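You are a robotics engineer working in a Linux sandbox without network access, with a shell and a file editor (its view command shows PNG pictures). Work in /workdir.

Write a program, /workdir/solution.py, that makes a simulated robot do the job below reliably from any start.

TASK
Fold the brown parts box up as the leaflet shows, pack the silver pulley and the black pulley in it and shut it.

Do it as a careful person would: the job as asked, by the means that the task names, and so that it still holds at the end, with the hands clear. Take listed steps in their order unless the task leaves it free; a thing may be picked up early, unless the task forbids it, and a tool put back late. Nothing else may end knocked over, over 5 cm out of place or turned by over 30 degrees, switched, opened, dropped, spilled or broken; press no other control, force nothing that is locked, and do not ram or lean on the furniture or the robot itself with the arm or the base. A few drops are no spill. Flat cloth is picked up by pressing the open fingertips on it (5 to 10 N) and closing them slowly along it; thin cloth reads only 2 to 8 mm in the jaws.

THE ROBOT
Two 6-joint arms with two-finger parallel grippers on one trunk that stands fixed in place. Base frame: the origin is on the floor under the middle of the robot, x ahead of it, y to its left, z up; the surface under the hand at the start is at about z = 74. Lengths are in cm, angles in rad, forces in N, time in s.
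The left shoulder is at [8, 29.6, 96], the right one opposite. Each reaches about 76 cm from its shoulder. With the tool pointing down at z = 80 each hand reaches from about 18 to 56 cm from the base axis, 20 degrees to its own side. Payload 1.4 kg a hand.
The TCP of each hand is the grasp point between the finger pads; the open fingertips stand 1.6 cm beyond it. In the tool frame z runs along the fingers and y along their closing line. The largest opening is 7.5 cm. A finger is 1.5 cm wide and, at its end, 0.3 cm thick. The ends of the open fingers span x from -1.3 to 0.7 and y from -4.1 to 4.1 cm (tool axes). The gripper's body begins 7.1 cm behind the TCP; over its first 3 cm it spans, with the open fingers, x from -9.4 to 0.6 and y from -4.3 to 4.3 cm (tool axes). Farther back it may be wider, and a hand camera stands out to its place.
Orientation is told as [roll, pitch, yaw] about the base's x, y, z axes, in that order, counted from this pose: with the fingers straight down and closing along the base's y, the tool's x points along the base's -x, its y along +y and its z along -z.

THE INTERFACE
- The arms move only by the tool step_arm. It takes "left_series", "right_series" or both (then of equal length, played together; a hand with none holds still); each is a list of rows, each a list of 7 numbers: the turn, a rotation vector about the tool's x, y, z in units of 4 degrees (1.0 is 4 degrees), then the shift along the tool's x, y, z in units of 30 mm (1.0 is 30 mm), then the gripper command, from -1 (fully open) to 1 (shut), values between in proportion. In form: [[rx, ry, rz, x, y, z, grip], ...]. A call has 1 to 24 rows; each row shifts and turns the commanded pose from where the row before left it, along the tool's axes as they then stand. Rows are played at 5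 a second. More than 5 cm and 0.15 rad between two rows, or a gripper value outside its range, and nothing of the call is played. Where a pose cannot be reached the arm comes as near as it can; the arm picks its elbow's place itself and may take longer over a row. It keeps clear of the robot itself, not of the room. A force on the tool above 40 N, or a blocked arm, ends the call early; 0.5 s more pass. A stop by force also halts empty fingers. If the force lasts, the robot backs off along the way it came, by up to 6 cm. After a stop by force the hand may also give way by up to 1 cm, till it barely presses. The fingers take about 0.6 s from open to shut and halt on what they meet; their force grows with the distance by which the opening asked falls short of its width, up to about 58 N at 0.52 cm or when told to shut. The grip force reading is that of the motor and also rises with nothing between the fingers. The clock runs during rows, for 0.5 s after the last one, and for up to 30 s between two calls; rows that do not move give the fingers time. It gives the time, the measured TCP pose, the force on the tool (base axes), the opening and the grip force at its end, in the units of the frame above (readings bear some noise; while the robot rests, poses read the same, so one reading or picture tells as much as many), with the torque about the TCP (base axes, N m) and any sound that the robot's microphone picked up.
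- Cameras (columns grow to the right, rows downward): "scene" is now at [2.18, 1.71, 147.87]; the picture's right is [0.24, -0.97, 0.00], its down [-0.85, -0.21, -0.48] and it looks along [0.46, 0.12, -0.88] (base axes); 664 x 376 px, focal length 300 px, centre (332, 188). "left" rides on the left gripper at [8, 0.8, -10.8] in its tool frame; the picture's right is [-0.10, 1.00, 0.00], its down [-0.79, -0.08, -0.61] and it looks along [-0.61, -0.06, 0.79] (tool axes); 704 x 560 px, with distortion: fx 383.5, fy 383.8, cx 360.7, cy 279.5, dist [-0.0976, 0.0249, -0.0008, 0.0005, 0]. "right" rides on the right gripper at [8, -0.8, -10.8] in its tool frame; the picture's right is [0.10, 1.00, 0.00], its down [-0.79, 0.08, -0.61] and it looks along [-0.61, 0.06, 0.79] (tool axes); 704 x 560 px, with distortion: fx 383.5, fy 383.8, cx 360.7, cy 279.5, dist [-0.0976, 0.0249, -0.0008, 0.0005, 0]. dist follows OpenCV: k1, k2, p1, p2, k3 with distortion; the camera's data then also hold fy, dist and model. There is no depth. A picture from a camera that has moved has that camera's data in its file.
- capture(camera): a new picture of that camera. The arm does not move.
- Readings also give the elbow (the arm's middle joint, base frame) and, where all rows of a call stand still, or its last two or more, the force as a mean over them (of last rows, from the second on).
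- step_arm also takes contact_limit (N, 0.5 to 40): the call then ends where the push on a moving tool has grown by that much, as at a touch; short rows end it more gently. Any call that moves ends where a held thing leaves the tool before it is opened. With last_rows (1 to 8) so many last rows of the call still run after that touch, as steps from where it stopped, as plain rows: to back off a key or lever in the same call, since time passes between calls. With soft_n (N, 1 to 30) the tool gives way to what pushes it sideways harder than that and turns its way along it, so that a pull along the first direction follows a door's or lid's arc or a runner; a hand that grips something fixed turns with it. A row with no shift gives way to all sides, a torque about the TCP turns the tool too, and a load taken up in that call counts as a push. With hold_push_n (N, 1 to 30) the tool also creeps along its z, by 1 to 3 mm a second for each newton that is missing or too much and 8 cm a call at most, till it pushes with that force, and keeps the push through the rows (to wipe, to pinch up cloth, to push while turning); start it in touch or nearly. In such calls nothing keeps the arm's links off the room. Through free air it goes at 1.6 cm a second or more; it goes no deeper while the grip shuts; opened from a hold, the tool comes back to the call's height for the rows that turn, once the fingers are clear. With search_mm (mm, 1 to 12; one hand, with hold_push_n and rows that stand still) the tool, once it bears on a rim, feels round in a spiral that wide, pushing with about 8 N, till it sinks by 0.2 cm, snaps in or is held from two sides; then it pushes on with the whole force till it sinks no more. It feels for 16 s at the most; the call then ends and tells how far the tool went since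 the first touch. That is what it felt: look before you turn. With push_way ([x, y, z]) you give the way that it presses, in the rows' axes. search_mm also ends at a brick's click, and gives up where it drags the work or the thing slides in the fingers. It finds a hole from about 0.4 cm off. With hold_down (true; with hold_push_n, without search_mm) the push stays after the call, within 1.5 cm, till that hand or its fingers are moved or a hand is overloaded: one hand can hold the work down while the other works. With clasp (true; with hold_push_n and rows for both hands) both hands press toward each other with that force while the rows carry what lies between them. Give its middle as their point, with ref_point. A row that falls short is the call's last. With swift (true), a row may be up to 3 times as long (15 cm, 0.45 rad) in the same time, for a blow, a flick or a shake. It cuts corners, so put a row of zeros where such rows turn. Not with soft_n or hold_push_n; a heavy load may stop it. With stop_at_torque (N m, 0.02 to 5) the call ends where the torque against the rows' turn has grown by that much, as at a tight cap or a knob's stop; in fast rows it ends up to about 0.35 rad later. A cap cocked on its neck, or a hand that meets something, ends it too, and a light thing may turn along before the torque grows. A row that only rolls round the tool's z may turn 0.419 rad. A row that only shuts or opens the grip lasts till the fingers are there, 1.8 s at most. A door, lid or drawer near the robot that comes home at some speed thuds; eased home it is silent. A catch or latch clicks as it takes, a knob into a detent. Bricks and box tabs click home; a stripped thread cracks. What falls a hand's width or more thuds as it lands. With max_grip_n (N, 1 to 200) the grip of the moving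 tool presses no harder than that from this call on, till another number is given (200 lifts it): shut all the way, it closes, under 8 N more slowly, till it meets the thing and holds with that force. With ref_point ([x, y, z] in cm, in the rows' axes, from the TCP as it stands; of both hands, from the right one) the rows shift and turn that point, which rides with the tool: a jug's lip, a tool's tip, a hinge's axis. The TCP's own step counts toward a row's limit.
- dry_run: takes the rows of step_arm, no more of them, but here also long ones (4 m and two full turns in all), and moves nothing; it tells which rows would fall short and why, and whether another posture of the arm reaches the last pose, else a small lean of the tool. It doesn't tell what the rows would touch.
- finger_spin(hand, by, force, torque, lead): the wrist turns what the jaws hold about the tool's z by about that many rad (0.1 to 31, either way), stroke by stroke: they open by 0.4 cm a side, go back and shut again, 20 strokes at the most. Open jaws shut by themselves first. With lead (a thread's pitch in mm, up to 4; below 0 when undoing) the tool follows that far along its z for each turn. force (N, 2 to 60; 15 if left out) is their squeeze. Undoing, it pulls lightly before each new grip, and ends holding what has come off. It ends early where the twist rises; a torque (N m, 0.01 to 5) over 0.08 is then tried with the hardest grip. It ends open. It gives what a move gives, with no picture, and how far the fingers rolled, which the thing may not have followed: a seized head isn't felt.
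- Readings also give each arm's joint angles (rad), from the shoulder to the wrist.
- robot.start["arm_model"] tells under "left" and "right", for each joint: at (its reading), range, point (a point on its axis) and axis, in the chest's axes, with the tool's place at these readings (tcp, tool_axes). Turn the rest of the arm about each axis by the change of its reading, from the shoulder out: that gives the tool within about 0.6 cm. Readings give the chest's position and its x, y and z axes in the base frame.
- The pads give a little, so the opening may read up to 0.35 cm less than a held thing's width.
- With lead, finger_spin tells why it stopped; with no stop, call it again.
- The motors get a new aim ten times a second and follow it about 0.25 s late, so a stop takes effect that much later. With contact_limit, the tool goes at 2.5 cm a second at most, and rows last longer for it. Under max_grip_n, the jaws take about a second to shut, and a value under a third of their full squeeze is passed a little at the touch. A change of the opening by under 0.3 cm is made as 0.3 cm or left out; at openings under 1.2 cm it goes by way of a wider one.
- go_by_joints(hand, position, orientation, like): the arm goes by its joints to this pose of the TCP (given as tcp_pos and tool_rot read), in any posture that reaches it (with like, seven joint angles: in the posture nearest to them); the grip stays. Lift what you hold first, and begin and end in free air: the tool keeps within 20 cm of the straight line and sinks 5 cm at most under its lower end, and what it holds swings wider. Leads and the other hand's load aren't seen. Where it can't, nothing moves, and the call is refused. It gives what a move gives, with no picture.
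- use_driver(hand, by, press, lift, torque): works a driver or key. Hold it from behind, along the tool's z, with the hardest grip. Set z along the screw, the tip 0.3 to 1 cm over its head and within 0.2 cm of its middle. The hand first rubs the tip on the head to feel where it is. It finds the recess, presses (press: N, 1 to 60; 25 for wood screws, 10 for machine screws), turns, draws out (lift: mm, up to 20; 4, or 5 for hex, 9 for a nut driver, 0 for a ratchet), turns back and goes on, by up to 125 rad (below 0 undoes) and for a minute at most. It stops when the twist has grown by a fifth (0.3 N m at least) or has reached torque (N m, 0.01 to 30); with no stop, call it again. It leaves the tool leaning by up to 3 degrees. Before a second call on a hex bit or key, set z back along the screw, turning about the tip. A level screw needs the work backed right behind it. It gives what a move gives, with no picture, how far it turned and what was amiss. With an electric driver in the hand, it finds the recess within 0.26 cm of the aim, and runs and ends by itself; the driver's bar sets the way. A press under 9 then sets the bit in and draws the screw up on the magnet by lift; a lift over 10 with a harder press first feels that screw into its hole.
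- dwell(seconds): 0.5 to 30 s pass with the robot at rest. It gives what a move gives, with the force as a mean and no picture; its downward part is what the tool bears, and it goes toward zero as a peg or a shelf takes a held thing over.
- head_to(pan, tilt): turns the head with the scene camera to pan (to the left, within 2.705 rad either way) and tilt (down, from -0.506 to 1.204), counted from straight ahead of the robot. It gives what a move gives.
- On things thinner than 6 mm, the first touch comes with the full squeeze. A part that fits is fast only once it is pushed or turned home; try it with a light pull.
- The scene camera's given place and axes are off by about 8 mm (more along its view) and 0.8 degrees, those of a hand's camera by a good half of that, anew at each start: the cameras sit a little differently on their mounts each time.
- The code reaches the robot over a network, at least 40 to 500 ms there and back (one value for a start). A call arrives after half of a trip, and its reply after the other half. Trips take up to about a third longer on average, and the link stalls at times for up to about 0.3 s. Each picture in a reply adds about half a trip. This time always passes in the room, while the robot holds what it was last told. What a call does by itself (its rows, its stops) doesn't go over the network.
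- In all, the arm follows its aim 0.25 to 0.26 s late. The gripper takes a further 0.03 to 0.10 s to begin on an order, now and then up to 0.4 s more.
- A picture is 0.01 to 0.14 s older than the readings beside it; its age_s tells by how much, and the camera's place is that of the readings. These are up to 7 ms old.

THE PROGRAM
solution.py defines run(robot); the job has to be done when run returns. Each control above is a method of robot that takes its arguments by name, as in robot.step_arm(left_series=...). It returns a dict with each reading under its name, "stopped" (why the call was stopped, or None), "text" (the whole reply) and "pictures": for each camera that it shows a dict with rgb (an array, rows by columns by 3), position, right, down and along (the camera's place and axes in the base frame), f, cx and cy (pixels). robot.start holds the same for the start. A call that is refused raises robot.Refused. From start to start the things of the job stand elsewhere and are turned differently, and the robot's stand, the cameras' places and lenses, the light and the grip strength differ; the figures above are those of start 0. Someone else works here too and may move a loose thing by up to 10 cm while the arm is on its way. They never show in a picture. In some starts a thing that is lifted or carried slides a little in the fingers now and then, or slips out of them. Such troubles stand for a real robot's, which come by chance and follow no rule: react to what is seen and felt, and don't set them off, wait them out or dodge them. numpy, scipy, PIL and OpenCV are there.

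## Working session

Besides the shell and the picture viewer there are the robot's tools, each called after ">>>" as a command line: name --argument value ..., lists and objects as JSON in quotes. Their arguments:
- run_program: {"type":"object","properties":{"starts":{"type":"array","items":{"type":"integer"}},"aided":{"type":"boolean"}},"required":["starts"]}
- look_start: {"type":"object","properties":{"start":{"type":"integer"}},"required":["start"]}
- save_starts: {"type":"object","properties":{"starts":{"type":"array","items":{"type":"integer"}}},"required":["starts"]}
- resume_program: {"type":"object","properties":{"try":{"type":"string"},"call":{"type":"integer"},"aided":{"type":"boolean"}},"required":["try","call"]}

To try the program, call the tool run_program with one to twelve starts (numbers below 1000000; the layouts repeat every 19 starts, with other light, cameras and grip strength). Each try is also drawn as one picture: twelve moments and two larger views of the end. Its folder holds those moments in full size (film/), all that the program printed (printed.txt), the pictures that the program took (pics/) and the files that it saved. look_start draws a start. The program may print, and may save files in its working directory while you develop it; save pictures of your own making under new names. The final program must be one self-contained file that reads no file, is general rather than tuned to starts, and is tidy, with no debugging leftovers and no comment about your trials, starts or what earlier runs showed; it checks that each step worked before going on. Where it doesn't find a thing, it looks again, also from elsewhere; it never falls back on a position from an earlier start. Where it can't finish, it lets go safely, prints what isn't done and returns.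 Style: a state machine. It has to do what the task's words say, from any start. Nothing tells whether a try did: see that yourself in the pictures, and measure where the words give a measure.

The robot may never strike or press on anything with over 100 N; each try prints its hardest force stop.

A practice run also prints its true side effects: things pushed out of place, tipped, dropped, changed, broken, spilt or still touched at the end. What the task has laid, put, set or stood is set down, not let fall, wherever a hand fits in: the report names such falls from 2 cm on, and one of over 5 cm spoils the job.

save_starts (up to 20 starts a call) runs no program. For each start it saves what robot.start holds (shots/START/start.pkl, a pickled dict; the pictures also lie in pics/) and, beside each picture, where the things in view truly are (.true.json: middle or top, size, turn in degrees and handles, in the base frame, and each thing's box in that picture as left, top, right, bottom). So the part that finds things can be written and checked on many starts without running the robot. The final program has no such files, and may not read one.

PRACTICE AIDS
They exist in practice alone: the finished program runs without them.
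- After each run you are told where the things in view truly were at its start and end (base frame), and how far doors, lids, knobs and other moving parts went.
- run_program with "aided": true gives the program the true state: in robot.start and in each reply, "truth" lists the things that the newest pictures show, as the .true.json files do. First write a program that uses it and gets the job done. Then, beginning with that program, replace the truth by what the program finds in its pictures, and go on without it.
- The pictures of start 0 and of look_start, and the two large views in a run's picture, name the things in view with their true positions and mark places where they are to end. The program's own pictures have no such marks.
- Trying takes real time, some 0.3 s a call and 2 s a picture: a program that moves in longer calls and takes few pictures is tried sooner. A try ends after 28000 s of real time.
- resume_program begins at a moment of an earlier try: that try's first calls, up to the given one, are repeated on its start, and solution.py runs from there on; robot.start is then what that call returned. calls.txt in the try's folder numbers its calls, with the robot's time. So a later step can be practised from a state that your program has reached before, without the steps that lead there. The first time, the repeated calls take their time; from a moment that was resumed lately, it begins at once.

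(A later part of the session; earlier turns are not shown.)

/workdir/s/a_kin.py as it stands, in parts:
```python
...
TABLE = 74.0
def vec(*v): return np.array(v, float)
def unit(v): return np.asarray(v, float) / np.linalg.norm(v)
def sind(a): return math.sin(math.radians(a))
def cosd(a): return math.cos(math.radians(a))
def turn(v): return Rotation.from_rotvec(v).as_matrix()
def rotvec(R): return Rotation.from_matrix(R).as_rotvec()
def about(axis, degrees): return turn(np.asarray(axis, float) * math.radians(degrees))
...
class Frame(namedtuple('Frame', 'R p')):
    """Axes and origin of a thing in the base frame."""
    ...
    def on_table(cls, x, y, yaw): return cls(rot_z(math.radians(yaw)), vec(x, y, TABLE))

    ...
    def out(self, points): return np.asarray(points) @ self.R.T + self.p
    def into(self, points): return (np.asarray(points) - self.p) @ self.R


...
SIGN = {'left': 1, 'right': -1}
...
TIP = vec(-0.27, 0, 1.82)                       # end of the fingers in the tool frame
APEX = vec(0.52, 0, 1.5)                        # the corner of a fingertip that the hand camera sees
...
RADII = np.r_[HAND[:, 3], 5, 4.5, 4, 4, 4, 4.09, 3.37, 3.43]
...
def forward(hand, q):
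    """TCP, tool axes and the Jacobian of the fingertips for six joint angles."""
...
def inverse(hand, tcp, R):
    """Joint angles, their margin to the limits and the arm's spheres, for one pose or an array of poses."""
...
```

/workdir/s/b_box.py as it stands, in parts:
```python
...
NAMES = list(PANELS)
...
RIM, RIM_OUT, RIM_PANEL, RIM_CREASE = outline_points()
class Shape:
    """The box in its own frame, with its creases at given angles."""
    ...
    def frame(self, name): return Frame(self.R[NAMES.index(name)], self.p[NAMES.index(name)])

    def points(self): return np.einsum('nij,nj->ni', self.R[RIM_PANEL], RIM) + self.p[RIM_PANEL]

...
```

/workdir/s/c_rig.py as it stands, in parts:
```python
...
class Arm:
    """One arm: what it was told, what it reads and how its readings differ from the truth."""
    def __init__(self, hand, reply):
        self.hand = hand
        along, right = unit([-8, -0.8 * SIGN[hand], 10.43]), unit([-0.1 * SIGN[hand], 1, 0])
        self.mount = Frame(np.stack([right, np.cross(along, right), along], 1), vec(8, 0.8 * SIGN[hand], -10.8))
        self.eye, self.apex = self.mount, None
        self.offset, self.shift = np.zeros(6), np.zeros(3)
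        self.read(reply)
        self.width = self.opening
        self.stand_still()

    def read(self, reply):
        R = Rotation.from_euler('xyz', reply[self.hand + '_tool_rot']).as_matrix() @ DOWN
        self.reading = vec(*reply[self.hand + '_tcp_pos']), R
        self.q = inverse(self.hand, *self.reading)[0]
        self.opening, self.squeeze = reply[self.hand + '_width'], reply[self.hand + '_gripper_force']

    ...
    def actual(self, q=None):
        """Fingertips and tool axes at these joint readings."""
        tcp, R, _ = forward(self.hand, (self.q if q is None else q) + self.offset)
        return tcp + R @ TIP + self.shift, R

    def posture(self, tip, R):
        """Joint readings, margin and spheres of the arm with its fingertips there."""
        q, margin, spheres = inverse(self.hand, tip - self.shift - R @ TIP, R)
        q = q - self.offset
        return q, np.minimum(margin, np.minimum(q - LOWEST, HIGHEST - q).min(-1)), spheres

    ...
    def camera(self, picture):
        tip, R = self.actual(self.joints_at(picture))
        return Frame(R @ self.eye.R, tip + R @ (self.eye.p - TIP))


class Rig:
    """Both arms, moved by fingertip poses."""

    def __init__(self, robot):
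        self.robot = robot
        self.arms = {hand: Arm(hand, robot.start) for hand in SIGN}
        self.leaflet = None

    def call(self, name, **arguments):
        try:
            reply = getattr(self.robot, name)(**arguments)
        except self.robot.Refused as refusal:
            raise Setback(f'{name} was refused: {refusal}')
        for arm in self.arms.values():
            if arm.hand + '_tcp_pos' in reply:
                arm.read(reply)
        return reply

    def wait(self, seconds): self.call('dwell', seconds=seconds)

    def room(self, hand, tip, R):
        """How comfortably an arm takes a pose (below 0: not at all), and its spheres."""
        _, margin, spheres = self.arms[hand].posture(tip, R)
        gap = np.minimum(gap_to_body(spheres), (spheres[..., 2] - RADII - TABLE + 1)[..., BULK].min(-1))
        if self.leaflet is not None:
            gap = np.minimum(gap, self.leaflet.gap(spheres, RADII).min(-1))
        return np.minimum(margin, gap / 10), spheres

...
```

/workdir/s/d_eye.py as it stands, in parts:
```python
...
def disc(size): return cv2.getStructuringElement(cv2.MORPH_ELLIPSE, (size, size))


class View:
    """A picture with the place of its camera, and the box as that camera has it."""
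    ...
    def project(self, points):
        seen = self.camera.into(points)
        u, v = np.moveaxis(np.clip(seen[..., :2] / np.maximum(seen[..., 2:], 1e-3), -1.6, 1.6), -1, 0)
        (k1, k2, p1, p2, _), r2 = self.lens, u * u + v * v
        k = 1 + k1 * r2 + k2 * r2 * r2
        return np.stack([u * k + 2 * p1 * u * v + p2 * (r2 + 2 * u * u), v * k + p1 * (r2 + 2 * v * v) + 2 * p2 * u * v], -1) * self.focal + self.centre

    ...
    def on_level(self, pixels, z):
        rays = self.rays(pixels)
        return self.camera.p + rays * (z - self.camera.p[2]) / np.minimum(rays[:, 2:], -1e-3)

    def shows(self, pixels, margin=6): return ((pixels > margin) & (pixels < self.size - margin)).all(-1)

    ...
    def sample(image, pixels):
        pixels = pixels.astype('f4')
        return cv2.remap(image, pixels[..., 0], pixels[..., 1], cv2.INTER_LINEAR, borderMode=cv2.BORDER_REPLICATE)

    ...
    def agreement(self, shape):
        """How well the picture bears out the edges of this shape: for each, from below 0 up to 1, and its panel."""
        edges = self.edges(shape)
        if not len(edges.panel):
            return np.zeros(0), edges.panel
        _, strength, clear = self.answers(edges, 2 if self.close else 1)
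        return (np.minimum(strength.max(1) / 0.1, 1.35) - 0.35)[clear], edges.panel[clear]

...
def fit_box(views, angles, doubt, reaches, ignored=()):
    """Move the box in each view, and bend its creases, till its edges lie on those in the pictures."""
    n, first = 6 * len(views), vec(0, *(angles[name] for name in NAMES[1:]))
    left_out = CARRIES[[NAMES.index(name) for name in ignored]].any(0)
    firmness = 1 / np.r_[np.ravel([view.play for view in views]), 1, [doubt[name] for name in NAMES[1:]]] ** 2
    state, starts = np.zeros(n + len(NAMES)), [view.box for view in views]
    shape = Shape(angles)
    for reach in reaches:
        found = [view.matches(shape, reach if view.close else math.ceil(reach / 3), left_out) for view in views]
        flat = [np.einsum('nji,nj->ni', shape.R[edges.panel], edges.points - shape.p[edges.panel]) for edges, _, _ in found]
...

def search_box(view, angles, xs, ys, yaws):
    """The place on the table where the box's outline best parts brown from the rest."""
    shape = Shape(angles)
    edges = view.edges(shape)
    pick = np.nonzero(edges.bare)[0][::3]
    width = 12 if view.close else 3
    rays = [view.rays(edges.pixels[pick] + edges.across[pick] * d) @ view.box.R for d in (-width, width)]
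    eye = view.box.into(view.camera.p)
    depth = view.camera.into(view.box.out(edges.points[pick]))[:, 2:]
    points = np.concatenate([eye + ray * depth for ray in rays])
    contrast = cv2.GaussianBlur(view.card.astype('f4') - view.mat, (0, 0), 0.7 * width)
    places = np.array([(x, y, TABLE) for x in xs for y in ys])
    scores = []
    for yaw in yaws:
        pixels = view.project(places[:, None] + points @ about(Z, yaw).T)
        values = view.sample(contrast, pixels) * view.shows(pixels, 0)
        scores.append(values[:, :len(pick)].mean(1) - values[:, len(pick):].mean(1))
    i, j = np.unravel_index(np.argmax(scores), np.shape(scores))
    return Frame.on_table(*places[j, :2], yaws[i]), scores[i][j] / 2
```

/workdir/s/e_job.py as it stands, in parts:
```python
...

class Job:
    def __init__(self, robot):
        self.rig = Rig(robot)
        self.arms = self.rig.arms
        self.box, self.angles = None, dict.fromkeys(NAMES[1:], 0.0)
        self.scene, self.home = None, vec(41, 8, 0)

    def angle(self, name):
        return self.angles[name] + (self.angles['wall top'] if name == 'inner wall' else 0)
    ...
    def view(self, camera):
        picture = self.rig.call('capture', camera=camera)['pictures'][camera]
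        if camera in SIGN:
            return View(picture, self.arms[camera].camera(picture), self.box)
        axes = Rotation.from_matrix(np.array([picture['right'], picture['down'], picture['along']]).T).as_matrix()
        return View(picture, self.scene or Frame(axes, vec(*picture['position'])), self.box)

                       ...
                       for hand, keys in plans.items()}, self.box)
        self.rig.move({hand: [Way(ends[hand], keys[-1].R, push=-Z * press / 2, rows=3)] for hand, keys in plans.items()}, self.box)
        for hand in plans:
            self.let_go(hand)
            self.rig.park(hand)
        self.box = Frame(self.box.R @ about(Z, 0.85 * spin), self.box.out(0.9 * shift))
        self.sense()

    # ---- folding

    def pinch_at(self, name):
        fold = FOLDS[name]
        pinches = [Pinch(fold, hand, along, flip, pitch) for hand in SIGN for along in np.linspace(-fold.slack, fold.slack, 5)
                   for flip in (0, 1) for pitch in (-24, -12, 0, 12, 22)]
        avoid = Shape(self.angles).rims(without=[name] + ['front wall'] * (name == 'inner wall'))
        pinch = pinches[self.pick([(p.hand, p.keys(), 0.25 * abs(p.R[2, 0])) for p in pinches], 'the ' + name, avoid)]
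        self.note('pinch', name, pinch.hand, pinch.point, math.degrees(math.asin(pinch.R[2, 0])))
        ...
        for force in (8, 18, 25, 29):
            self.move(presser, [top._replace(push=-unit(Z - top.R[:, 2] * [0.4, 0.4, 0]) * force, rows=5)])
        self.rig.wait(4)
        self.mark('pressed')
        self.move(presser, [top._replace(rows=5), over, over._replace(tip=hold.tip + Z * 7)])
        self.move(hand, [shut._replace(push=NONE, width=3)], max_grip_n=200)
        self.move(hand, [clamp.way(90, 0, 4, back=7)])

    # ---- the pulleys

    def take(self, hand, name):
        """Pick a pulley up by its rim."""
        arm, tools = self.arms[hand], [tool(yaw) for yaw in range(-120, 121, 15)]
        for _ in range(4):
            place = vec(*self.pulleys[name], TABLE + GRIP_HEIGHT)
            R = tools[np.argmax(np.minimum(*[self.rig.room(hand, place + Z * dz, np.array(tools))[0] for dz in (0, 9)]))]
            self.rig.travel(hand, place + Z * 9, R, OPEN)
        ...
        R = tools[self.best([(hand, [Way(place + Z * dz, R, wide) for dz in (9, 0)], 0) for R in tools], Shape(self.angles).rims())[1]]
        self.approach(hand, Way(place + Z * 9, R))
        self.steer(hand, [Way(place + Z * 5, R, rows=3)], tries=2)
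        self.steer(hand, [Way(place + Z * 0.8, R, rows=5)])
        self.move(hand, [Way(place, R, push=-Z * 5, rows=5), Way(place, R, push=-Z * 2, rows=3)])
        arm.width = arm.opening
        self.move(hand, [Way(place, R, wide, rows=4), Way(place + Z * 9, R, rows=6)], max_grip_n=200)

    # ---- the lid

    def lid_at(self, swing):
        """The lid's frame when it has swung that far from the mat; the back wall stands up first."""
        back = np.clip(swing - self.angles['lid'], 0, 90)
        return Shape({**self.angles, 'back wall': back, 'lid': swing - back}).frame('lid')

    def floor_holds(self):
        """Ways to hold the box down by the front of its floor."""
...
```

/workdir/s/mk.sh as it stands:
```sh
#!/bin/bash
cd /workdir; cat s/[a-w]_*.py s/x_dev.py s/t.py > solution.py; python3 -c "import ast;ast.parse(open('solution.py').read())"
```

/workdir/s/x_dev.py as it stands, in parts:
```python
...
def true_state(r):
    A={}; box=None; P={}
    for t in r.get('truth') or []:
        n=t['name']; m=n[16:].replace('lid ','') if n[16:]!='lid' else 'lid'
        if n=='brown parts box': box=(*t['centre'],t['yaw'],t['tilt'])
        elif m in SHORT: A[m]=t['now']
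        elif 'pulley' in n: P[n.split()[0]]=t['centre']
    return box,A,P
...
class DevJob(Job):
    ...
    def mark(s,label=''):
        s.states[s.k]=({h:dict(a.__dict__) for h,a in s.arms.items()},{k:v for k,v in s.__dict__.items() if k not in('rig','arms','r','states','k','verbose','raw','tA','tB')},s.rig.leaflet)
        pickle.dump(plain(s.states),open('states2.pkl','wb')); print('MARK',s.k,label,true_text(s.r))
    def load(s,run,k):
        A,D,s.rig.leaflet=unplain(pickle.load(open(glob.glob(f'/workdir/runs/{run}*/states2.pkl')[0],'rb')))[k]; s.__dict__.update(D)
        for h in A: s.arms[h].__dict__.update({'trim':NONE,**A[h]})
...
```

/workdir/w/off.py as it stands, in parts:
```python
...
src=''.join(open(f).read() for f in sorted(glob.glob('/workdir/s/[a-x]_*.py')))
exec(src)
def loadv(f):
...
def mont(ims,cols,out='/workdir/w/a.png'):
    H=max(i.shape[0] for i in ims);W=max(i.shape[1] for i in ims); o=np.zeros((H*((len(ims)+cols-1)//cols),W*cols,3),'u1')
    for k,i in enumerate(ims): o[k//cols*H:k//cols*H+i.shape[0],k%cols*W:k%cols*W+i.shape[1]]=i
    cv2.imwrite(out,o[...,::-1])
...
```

View /workdir/w/a.png

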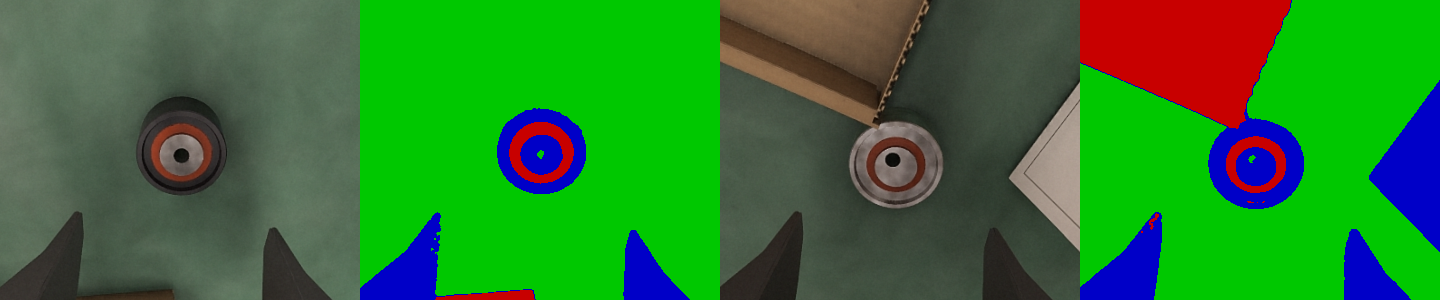

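```bash
cd /workdir; cp -r s s_bak123; python3 - <<'E'
src=open('s/e_job.py').read()
a=src.index('class Job:'); b=src.index('    # ---- folding'); c=src.index('    # ---- the pulleys'); d=src.index('    # ---- the lid')
open('s/e_ways.py','w').write(src[:a])
open('s/f_base.py','w').write(src[a:b])
open('s/h_fold.py','w').write(src[b:c])
open('s/j_lid.py','w').write(src[d:]+'\n')
import os; os.remove('s/e_job.py')
eye=open('s/d_eye.py').read()
eye=eye[:eye.index('def search_box')]+'''def search(view, contrast, inner, outer, xs, ys, yaws=(0,)):
    """Places (x, y, yaw) on the table, and how well the inner points of a pattern stand out against the outer ones at each."""
    spots = np.array([(x, y, TABLE) for x in xs for y in ys])

    def mean(points, yaw):
        pixels = view.project(spots[:, None] + points @ about(Z, yaw).T)
        return (view.sample(contrast, pixels) * view.shows(pixels, 0)).mean(1)
    return np.array([(x, y, yaw) for yaw in yaws for x, y, _ in spots]), np.concatenate([mean(inner, yaw) - mean(outer, yaw) for yaw in yaws])


def around(middle, reach, step): return middle + np.arange(-reach, reach + step / 2, step)
def ring(radius, z, count=20): return np.array([(radius * cosd(a), radius * sind(a), z) for a in np.arange(count) * 360 / count])


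def search_box(view, angles, reach, spin):
    """Put the box of a view where its outline best parts brown from the rest, that far and that much turned from where it was."""
    box, edges = view.box, view.edges(Shape(angles))
    pick, width = np.nonzero(edges.bare)[0][::3], 12 if view.close else 3
    if len(pick) > 5:
        depth = view.camera.into(box.out(edges.points[pick]))[:, 2:]
        inner, outer = (box.into(view.camera.p + depth * view.rays(edges.pixels[pick] + edges.across[pick] * d)) for d in (-width, width))
        contrast = cv2.GaussianBlur(view.card.astype('f4') - view.mat, (0, 0), 0.7 * width)
        step = 0.5 if view.close else 1
        places, scores = search(view, contrast, inner, outer, around(box.p[0], reach, step), around(box.p[1], reach, step), around(box.yaw, spin, 3))
        view.box = Frame.on_table(*places[np.argmax(scores)])


def finger_apex(rgb, guess, reach=26):
    """The pixel of a dark fingertip that points up in a hand's picture, or None."""
    x0, y0 = int(guess[0]) - reach - 14, int(guess[1]) - reach
    cut = rgb[y0:y0 + 2 * reach + 20, x0:x0 + 2 * reach + 28, 1].astype('f4')
    big = cv2.resize(cv2.GaussianBlur(cut, (0, 0), 0.6), None, fx=4, fy=4, interpolation=cv2.INTER_CUBIC)
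    dark, light = np.percentile(big[-40:], 12), np.median(big[:60])
    for _ in range(2):
        count, labels, stats, _ = cv2.connectedComponentsWithStats(cv2.morphologyEx((big < (dark + light) / 2).astype('u1'), cv2.MORPH_OPEN, disc(13)))
        if light < 1.5 * dark + 8 or count < 2:
            return None
        ys, xs = np.nonzero(labels == 1 + np.argmax(stats[1:, 4]))
        top, near = ys.min(), ys < ys.min() + 12
        if top < 16 or np.ptp(xs[near]) > 60:
            return None
        x = int(xs[near].mean())
        light, dark = np.median(big[top - 16:top - 8, max(x - 16, 0):x + 16]), np.median(big[top + 12:top + 24, max(x - 4, 0):x + 4])
    return (vec(xs[near].mean(), np.percentile(ys[near], 5)) + 0.5) / 4 - 0.5 + [x0, y0]


# ---------------------------------------------------------------- seeing the bench

PULLEY_HEIGHT, PULLEY_RADIUS = 2.6, 2.7
LEAFLET_HALF, LEAFLET_TOP = 21, vec(13.4, 0, 26.5)      # half its width; its upper edge from the middle of its foot


class Bench:
    """The mat, and the leaflet and the loose pulleys on it."""

    def __init__(self, view):
        self.pulleys = []
        blank = cv2.convexHull(view.project(view.box.out(RIM)).astype('i4'))
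        covered = cv2.fillConvexPoly(np.zeros(view.mat.shape, 'u1'), blank, 1)
        beside = (cv2.dilate(covered, disc(15)) > 0) & view.mat
        mat = view.mat & (np.abs(view.red - np.median(view.red[beside])) < 0.22)
        labels = cv2.connectedComponents(cv2.morphologyEx(mat.astype('u1'), cv2.MORPH_OPEN, disc(5)), connectivity=4)[1]
        main = labels == np.argmax(np.bincount(labels[beside])[1:]) + 1
        corners = cv2.convexHull(np.argwhere(main | (covered > 0) & view.card)[:, ::-1].astype('i4'))
        self.outline = view.on_level(corners, TABLE)[:, :2].astype('f4')

        def border(inset):
            return np.array([vec(0, y, 0) + unit(LEAFLET_TOP) * inset for y in np.linspace(-20, 20, 20)] +
                            [LEAFLET_TOP * t + Y * side * (LEAFLET_HALF - inset) for t in np.linspace(0.04, 0.25, 6) for side in (-1, 1)])
        contrast, place = cv2.GaussianBlur((~view.card & ~view.mat).astype('f4') - view.mat, (0, 0), 1), vec(66, 15, 0)
        for inset, reaches, steps in ((2, (24, 33, 36), (1.5, 1.5, 4)), (0.6, (2, 2, 4), (0.25, 0.5, 1))):
            places, scores = search(view, contrast, border(inset), border(-inset), *map(around, place, reaches, steps))
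            place = places[np.argmax(scores)]
        self.leaflet = Frame.on_table(*place)

    def on_mat(self, points):
        """How far inside the mat's edge points lie."""
        return np.array([cv2.pointPolygonTest(self.outline, (float(p[0]), float(p[1])), True) for p in points])

    def gap(self, points):
        """How far points are from the leaflet and the pulleys."""
        x, y, z = np.moveaxis(self.leaflet.into(points), -1, 0)
        gaps = [np.max([(z * LEAFLET_TOP[0] - x * LEAFLET_TOP[2]) / np.linalg.norm(LEAFLET_TOP), np.abs(y) - LEAFLET_HALF, z - LEAFLET_TOP[2]], 0)]
        return np.min(gaps + [np.maximum(np.linalg.norm(points[..., :2] - place, axis=-1) - PULLEY_RADIUS, z - PULLEY_HEIGHT) for place in self.pulleys], 0)

    def spot_pulleys(self, view, arms):
        """The two best round things in the scene picture that are neither mat nor card nor part of an arm."""
        contrast = cv2.GaussianBlur((~view.mat & (~view.card | (view.red > 0.35))).astype('f4'), (0, 0), 0.7)
        places, scores = search(view, contrast, np.r_[ring(0.8, 2.4, 6), ring(2, 2.4)], ring(4.2, 1.6), np.arange(16, 80, 0.5), np.arange(-50, 50, 0.5))
        found = []
        while len(found) < 2 and scores.max() > 0.45:
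            top = vec(*places[np.argmax(scores), :2], TABLE + PULLEY_HEIGHT)
            scores[np.linalg.norm(places[:, :2] - top[:2], axis=1) < 4] = 0
            hidden = min((np.linalg.norm(np.cross(arm.spheres - top, unit(view.camera.p - top)), axis=1) - RADII).min() for arm in arms) < 3
            if self.on_mat([top])[0] > 0 and not hidden:
                found.append(top[:2])
        return found


def ring_place(view, near, reach, level=0.0):
    """The place of the pulley whose red ring a hand's picture shows within that reach of a place, or None."""
    contrast, top = np.clip(view.red, 0, 0.5).astype('f4'), level + PULLEY_HEIGHT
    for reach, step in ((reach, 0.25), (0.3, 0.05)):
        places, scores = search(view, contrast, ring(1.5, top), np.r_[ring(0.9, top), ring(2.1, top)], around(near[0], reach, step), around(near[1], reach, step))
        near = places[np.argmax(scores), :2]
    return near if scores.max() > 0.2 else None
'''
open('s/d_eye.py','w').write(eye)
rig=open('s/c_rig.py').read()
rig=rig.replace("self.q = inverse(self.hand, *self.reading)[0]","self.q, _, self.spheres = inverse(self.hand, *self.reading)")
rig=rig.replace("self.leaflet = None","self.bench = None").replace("""        if self.leaflet is not None:
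            gap = np.minimum(gap, self.leaflet.gap(spheres, RADII).min(-1))""","""        if self.bench:
            gap = np.minimum(gap, (self.bench.gap(spheres) - RADII).min(-1))""")
rig=rig.replace("""class Rig:
""","""class Rig:
""").replace("""        return Frame(R @ self.eye.R, tip + R @ (self.eye.p - TIP))
""","""        return Frame(R @ self.eye.R, tip + R @ (self.eye.p - TIP))

    def find_fingertips(self, view):
        \"\"\"Note where the middle between the open fingertips lies in the camera's own frame.\"\"\"
        half, camera = self.opening / 2 + 0.1, view.camera
        seen = [finger_apex(view.rgb, view.project(camera.out(self.mount.into(APEX + Y * side * half)))) for side in (-1, 1)]
        if all(pixel is not None for pixel in seen):
            rays = view.rays(seen) @ camera.R
            depths = np.linalg.lstsq(self.mount.R @ rays.T * [-1, 1], 2 * half * Y, rcond=None)[0]
            self.apexes.append(depths @ rays / 2)

    def calibrate(self, sightings):
        \"\"\"Fit the errors of the joints and of the camera's mount to (joint readings, true frame of the camera).\"\"\"
        apex = np.median(self.apexes or [self.mount.into(APEX)], 0)

        def misfit(v):
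            parts = [v / vec(0.05, 0.015, 0.015, 0.04, 0.04, 0.03, 3, 3, 3, 0.008, 0.008, 0.008)]
            for q, camera in sightings:
                tcp, R, _ = forward(self.hand, q + v[:6])
                parts += [(camera.out(apex) - tcp - R @ APEX - v[6:9]) / 0.08, rotvec(camera.R @ (R @ turn(v[9:]) @ self.mount.R).T) / 0.003]
            return np.concatenate(parts)
        fit, goal = least_squares(misfit, np.zeros(12), loss='soft_l1', f_scale=2), self.posture(*self.goal)[0]
        self.offset, self.shift, R = fit.x[:6], fit.x[6:9], turn(fit.x[9:]) @ self.mount.R
        self.eye, self.goal = Frame(R, APEX - R @ apex), self.actual(goal)
        return np.median(np.linalg.norm(fit.fun[12:].reshape(-1, 6), axis=1))
""").replace("self.eye, self.apex = self.mount, None","self.eye, self.apexes = self.mount, []")
open('s/c_rig.py','w').write(rig)
dev=open('s/x_dev.py').read().replace('s.rig.leaflet','s.rig.bench')
open('s/x_dev.py','w').write(dev)
E
cat > w/e.py <<'E'
exec(open('/workdir/w/off.py').read())
ims=[]; flat=dict.fromkeys(NAMES[1:],0.0)
def camof(p): return Frame(Rotation.from_matrix(np.array([p['right'],p['down'],p['along']]).T).as_matrix(),vec(*p['position']))
D=[(k,pickle.load(open(f'runs/123_start{k}/survey.pkl','rb'))) for k in (2,7,16,1,17)]
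for k,d in D:
    p=d['pic']; t=time.time(); v=View(p,camof(p),Frame.on_table(42,15,0)); search_box(v,flat,22,51); fit_box([v],flat,dict.fromkeys(flat,.01),(24,12,6,3)); t1=time.time()
    b=Bench(v); P=b.spot_pulleys(v,[type('A',(),dict(spheres=inverse(h,*forward(h,vec(-0.45,-0.1,1.75,1.25,math.pi/2,0))[:2])[2])) for h in SIGN]); tb,_,tp=true_state(d)
    print(k,'%.1f %.1f'%(t1-t,time.time()-t1),v.box.p,round(v.box.yaw,1),tb,'ag %.2f'%v.agreement(Shape(flat))[0].mean(),'leaf',b.leaflet.p,round(b.leaflet.yaw),P,tp)
    im=p['rgb'].copy(); cv2.polylines(im,[v.project(np.c_[b.outline,np.full(len(b.outline),TABLE)]).astype('i4')],True,(255,0,0))
    cv2.polylines(im,[v.project(b.leaflet.out([Y*21,-Y*21,LEAFLET_TOP-Y*21,LEAFLET_TOP+Y*21])).astype('i4')],True,(0,0,255)); ims.append(im[30:330,60:600])
mont(ims,3)
E
python3 w/e.py
```

```text
2 3.5 0.8 [35.44  3.15 74.1 ] 18.3 (37.2, 2.9, 74.1, 18.0, 0) ag 0.75 leaf [58.5 -0.5 74. ] 1 [array([ 39. , -33.5]), array([ 20. , -23.5])] {'silver': [39.9, -32.5, 75.3], 'black': [21.5, -23.1, 75.3]}
7 3.7 0.7 [41.99 15.72 73.95] 4.9 (42.1, 16.7, 74.1, 5.0, 0) ag 0.73 leaf [77.  23.5 74. ] -19 [array([63. , -8.5]), array([ 42., -10.])] {'silver': [63.1, -7.9, 75.3], 'black': [42.4, -9.2, 75.3]}
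16 3.3 0.8 [34.78 12.8  74.11] 5.4 (35.3, 11.9, 74.1, 6.0, 0) ag 0.84 leaf [50.75  6.   74.  ] -1 [array([ 27.5, -24. ]), array([ 29.5, -12. ])] {'silver': [28.3, -24.5, 75.3], 'black': [30.3, -12.4, 75.3]}
1 3.5 0.9 [33.07 11.29 74.  ] 36.5 (31.8, 11.0, 74.1, 36.0, 0) ag 0.76 leaf [52.75 19.5  74.  ] 1 [array([ 41., -11.]), array([54., 38.])] {'silver': [39.4, -11.3, 75.3], 'black': [25.5, -6.8, 75.3]}
17 3.2 0.7 [50.76 19.85 73.94] 29.8 (50.0, 20.9, 74.1, 29.0, 0) ag 0.77 leaf [74.25 15.5  74.  ] 7 [array([36.5, -5. ]), array([52. , -6.5])] {'silver': [35.3, -3.9, 75.3], 'black': [51.8, -5.8, 75.3]}
```

View /workdir/w/a.png

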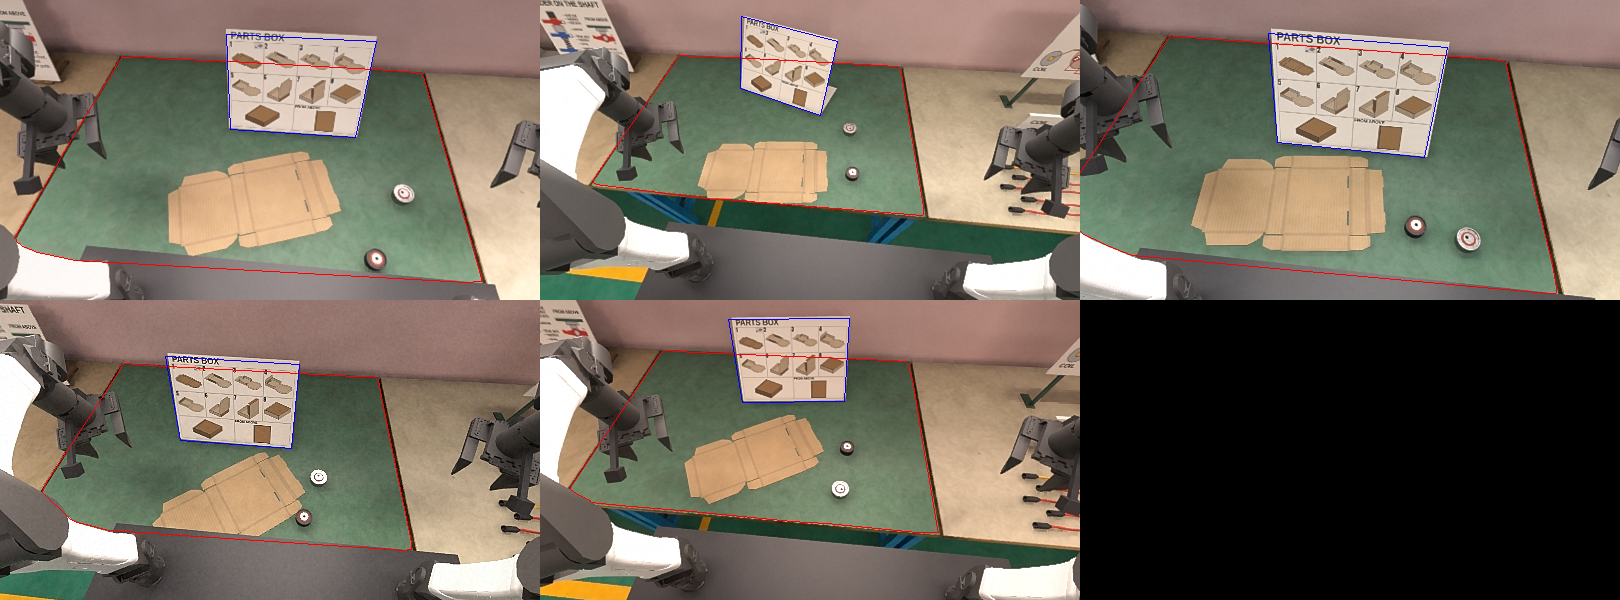

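```bash
cd /workdir; python3 - <<'E'
s=open('s/d_eye.py').read()
s=s.replace("vec(13.4, 0, 26.5) ","vec(12.6, 0, 26.8) ")
s=s.replace("""        contrast = cv2.GaussianBlur((~view.mat & (~view.card | (view.red > 0.35))).astype('f4'), (0, 0), 0.7)
""","""        dark = view.rgb[..., 0] < 0.45 * view.level
        contrast = cv2.GaussianBlur((~view.mat & (~view.card | dark | (view.red > 0.35))).astype('f4'), (0, 0), 0.7)
""").replace("""            if self.on_mat([top])[0] > 0 and not hidden:""","""            x, y, _ = self.leaflet.into(top)
            if self.on_mat([top])[0] > 0 and not hidden and (x < -1.5 or abs(y) > LEAFLET_HALF + 1.5):""")
s=s.replace("found.append(top[:2])","found.append(top[:2]); self.sc=getattr(self,'sc',[])+[round(float(sc),2)]").replace("            top = vec(*places[np.argmax(scores), :2], TABLE + PULLEY_HEIGHT)\n","            top = vec(*places[np.argmax(scores), :2], TABLE + PULLEY_HEIGHT); sc=scores.max()\n")
open('s/d_eye.py','w').write(s)
s=open('s/c_rig.py').read()
s=s.replace("(self.bench.gap(spheres) - RADII)","(self.bench.gap(spheres + self.arms[hand].shift) - RADII)")
open('s/c_rig.py','w').write(s)
E
cat > w/e.py <<'E'
exec(open('/workdir/w/off.py').read().replace('exec(src)','exec(src.replace("len(found) < 2 and scores.max() > 0.45","len(found) < 3 and scores.max() > 0.2"))'))
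import json
flat=dict.fromkeys(NAMES[1:],0.0)
def camof(p): return Frame(Rotation.from_matrix(np.array([p['right'],p['down'],p['along']]).T).as_matrix(),vec(*p['position']))
rest=[type('A',(),dict(spheres=inverse(h,*forward(h,vec(-0.45,-0.1,1.75,1.25,math.pi/2,0))[:2])[2])) for h in SIGN]
D=[(k,pickle.load(open(f'runs/123_start{k}/survey.pkl','rb'))['pic'],rest) for k in (2,7,16,1,17)]
for k in range(19):
    st=pickle.load(open(f'shots/{k}/start.pkl','rb')); D.append((k,st['pictures']['scene'],[Arm(h,st) for h in SIGN]))
for k,p,arms in D:
    v=View(p,camof(p),Frame.on_table(42,15,0)); search_box(v,flat,22,51); fit_box([v],flat,dict.fromkeys(flat,.01),(24,12,6,3))
    b=Bench(v); P=b.spot_pulleys(v,arms)
    print(k,v.box.p[:2].round(0),round(v.box.yaw),'ag %.2f'%v.agreement(Shape(flat))[0].mean(),'leaf',b.leaflet.p[:2].round(0),round(b.leaflet.yaw),*[p.round() for p in P],getattr(b,'sc',0))
E
python3 w/e.py
```

```text
2 [35.  3.] 18 ag 0.75 leaf [58. -0.] 1 [ 39. -34.] [ 20. -24.] [ 80. -24.] [0.95, 0.64, 0.37]
7 [42. 16.] 5 ag 0.73 leaf [77. 24.] -19 [63. -8.] [ 42. -10.] [0.96, 0.91]
16 [35. 13.] 5 ag 0.84 leaf [51.  6.] -1 [ 28. -24.] [ 30. -12.] [78. 32.] [0.97, 0.82, 0.5]
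1 [33. 11.] 37 ag 0.76 leaf [53. 20.] 1 [ 41. -11.] [26. -6.] [66. 44.] [0.99, 0.64, 0.55]
17 [51. 20.] 30 ag 0.77 leaf [74. 16.] 7 [36. -5.] [52. -6.] [ 26. -34.] [1.0, 0.77, 0.25]
0 [35. 23.] 31 ag 0.59 leaf [58. 18.] 18 [32. -6.] [ 49. -12.] [0.98, 0.93]
1 [33. 12.] 37 ag 0.75 leaf [53. 20.] 1 [ 41. -10.] [26. -6.] [ 72. -37.] [1.0, 0.65, 0.21]
2 [35.  4.] 18 ag 0.76 leaf [92. 50.] 1 [ 40. -32.] [ 20. -23.] [ 60. -18.] [1.0, 0.57, 0.52]
3 [47. 24.] -20 ag 0.67 leaf [69. 16.] 5 [48. -6.] [49.  4.] [1.0, 0.94]
4 [45.  7.] 27 ag 0.80 leaf [70.  2.] -18 [ 52. -18.] [ 32. -14.] [ 24. -48.] [1.0, 0.74, 0.22]
5 [40.  8.] -15 ag 0.75 leaf [66.  4.] -3 [ 52. -15.] [ 32. -12.] [63. -6.] [0.99, 0.6, 0.21]
6 [35.  5.] -19 ag 0.76 leaf [61. 12.] 0 0
7 [42. 16.] 5 ag 0.69 leaf [76. 22.] -19 [62. -8.] [ 42. -10.] [28.  5.] [0.97, 0.94, 0.26]
8 [35.  9.] -3 ag 0.82 leaf [56. 44.] 40 [ 26. -26.] [61. -0.] [63. -8.] [0.78, 0.47, 0.45]
9 [41. 29.] -21 ag 0.74 leaf [60. 16.] 4 [53. -6.] [30. -6.] [ 59. -37.] [0.93, 0.84, 0.28]
10 [35.  7.] -15 ag 0.79 leaf [56. 10.] 21 [46. 10.] [0.21]
11 [49.  8.] 6 ag 0.80 leaf [77. -2.] 1 [ 46. -19.] [38. -4.] [36. 17.] [0.82, 0.5, 0.37]
12 [36. 10.] 23 ag 0.70 leaf [64.  7.] 18 [ 29. -12.] [0.67]
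13 [42. 10.] 20 ag 0.78 leaf [60. 50.] 38 [ 52. -14.] [ 32. -20.] [60. -1.] [0.99, 0.76, 0.54]
14 [39. 16.] 39 ag 0.73 leaf [68. 20.] 4 [ 56. -12.] [43. -4.] [ 24. -36.] [0.89, 0.77, 0.26]
15 [35. 19.] 17 ag 0.76 leaf [66. 13.] 10 [38. -2.] [ 34. -12.] [65.  4.] [0.95, 0.82, 0.24]
16 [35. 13.] 5 ag 0.79 leaf [51.  6.] -1 [ 28. -24.] [ 30. -12.] [0.95, 0.78]
17 [51. 20.] 30 ag 0.69 leaf [74. 16.] 6 [36. -4.] [52. -6.] [ 46. -34.] [1.0, 0.71, 0.24]
18 [51.  8.] 24 ag 0.77 leaf [74. -0.] 17 [ 54. -22.] [ 34. -15.] [ 76. -10.] [0.99, 0.78, 0.23]
```

```bash
cd /workdir; ls runs/071_start6 | head -20; for r in 071 096 097 098; do f=$(ls runs/${r}_start6/*.py 2>/dev/null | head -1); [ -n "$f" ] && sed -n '/^def run/,$p' $f; done; grep -h "held\|MARK" runs/071_start6/printed.txt | head; git -C /workdir log --oneline 2>/dev/null | head -3; grep -n "def bear_on" -A24 s_bak108/e_job.py | cut -c1-190
```

```text
calls.txt
film
film.png
pics
printed.txt
sense_171.pkl
sense_180.pkl
sense_183.pkl
sense_193.pkl
sense_197.pkl
sense_206.pkl
solution.py
states2.pkl
def run(robot):
    j=DevJob(robot,'070',168); j.verbose=True
    j.fold('flap',172); j.mark()
    j.fold('left side',160); j.mark()
    j.fold('right side',160); j.mark()
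def run(robot):
    j=DevJob(robot,'071',206); QUIET[:]='FL',
    for a in j.arms.values(): a.stand_still()
    j.truth()
    for name in ('right side','left side'): j.bear_on(name,22); j.mark(name)
    for name in EARS:
        j.verbose=2*(name=='left front ear'); j.fold_ear(name,150); j.mark(name)
        assert j.angles[name]>72
    for name in ('left side','right side'): j.set_side(name,93); j.mark(name)
    QUIET[:]='FL','LBE','RBE'
    j.crease('inner wall',33,100)
    j.crease_top(); j.mark('top')
    j.bite('front wall'); j.mark('bite')
    j.lift('front wall'); j.mark('lift')
def run(robot):
    j=DevJob(robot,'096',231); QUIET[:]='FL',
    j.angles['right front ear']=-44
    for name in ('left side',): j.bear_on(name,22); j.mark(name)
    for name in EARS:
        j.verbose=2*(name=='left front ear'); j.fold_ear(name,150); j.mark(name)
        assert j.angles[name]>72
    for name in ('left side','right side'): j.set_side(name,93); j.mark(name)
    QUIET[:]='FL','LBE','RBE'
    j.crease('inner wall',33,100)
    j.crease_top(); j.mark('top')
    j.bite('front wall'); j.mark('bite')
    j.lift('front wall'); j.mark('lift')
def run(robot):
    j=DevJob(robot,'097',409); QUIET[:]='FL','LBE','RBE'
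    j.bite('front wall'); j.mark('bite')
    j.truth()
    j.lift('front wall'); j.mark('lift')
    j.truth()
    j.drag(Frame.on_table(41,7.5,0)); j.truth(); j.mark('drag')
    j.lock(); j.truth(); j.mark('lock')
173 held inset 5.0 4.35 0.0 LS=70 RS=53 FL=115 B(38.8,10.2,74.2,-3.0,0)
174 held inset 4.96 3.65 0.0 LS=70 RS=53 FL=131 B(38.8,10.2,74.2,-3.0,0)
175 held inset 4.83 2.98 0.1 LS=70 RS=53 FL=150 B(38.8,10.2,74.2,-3.0,0)
177 held flap 2.67 0.0 LS=70 RS=53 FL=167 B(38.8,10.2,74.2,-3.0,0)
MARK 180  LS=70 RS=53 FL=100 B(38.8,10.2,74.2,-3.0,0)
185 held inset 4.95 4.51 0.1 LS=120 RS=53 B(38.7,10.2,74.1,-3.0,0)
186 held inset 4.78 3.42 0.0 LS=134 RS=53 B(38.7,10.2,74.1,-3.0,0)
   NOTE 187 stopped in row 6 (left hand): the held thing left the tool; the commanded pose is now the measured one
188 held inset 3.97 2.65 0.0 LS=126 RS=53 B(39.5,10.0,74.1,-4.0,0)
190 held left side 1.78 4.5 LS=138 RS=53 LFE=-8 LBE=-8 B(39.5,9.9,74.1,-4.0,0)
401:    def bear_on(self, name, force):
402-        """Push a side wall over till its ears meet the floor and bear on it there. After that it stays wherever it is
403-        put near upright, and it is left leaning out a little, so that its ears clear the floor."""
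404-        fold, now = FOLDS[name], min(self.angles[name], 85)
405-        out = vec(*fold.outward, 0)
406-
407-        def inward(angle): return Z * cosd(angle) - out * sind(angle)
408-
409-        def way(R, y, angle, push=NONE, rows=1, lift=0.0, face=1):
410-            touch = vec(*fold.point, CARD / 2) + Y * y + 3.0 * (out * cosd(angle) + Z * sind(angle)) - face * inward(angle) * CARD / 2
411-            return Way(touch + face * out * (0.7 * abs(out @ R[:, 0]) + 0.3 * abs(out @ R[:, 1])) + Z * lift, R, 0.0, push, rows)
412-        thumbs = [(hand, R, y, lean) for hand in SIGN for R, lean in upright_tools((0, 12)) for y in (-4, 0, 4)]
413-        options = [(hand, [way(R, y, a, lift=dz) for a, dz in ((now - 25, 5), (now - 25, 0), (150, 0), (150, -4))],
414-                    0.005 * (abs(y) + lean) + 0.1 * max(0, out @ R[:, 0])) for hand, R, y, lean in thumbs]
415-        i, (holder, hold) = self.pick_with_holder(options, ((0, 4), (0, -4), (0, 14), (0, -11)), 'the ' + name)
416-        hand, R, y, _ = thumbs[i]
417-        self.note('bear', hand, y, R[:, 0], R[:, 2], hold.tip)
418-        self.rig.park(hand)
419-        self.hold_down(holder, hold, 20)
420-        self.hover(hand, way(R, y, now - 25, lift=5))
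421-        self.steer(hand, [way(R, y, now - 25, rows=5)], max_grip_n=200)
422-        for stage in np.array_split(np.linspace(now, 130, 12), 4):
423-            self.steer(hand, [way(R, y, a, inward(a) * 4 * (a - now) / (130 - now)) for a in stage])
424-        self.move(hand, [way(R, y, a, -(Z + out * slant) * f, 4) for a, f, slant in ((133, 8, 0.6), (138, 14, 0.5), (144, force * 0.85, 0.4), (150, force, 0.3))])
425-        self.rig.wait(15)
```

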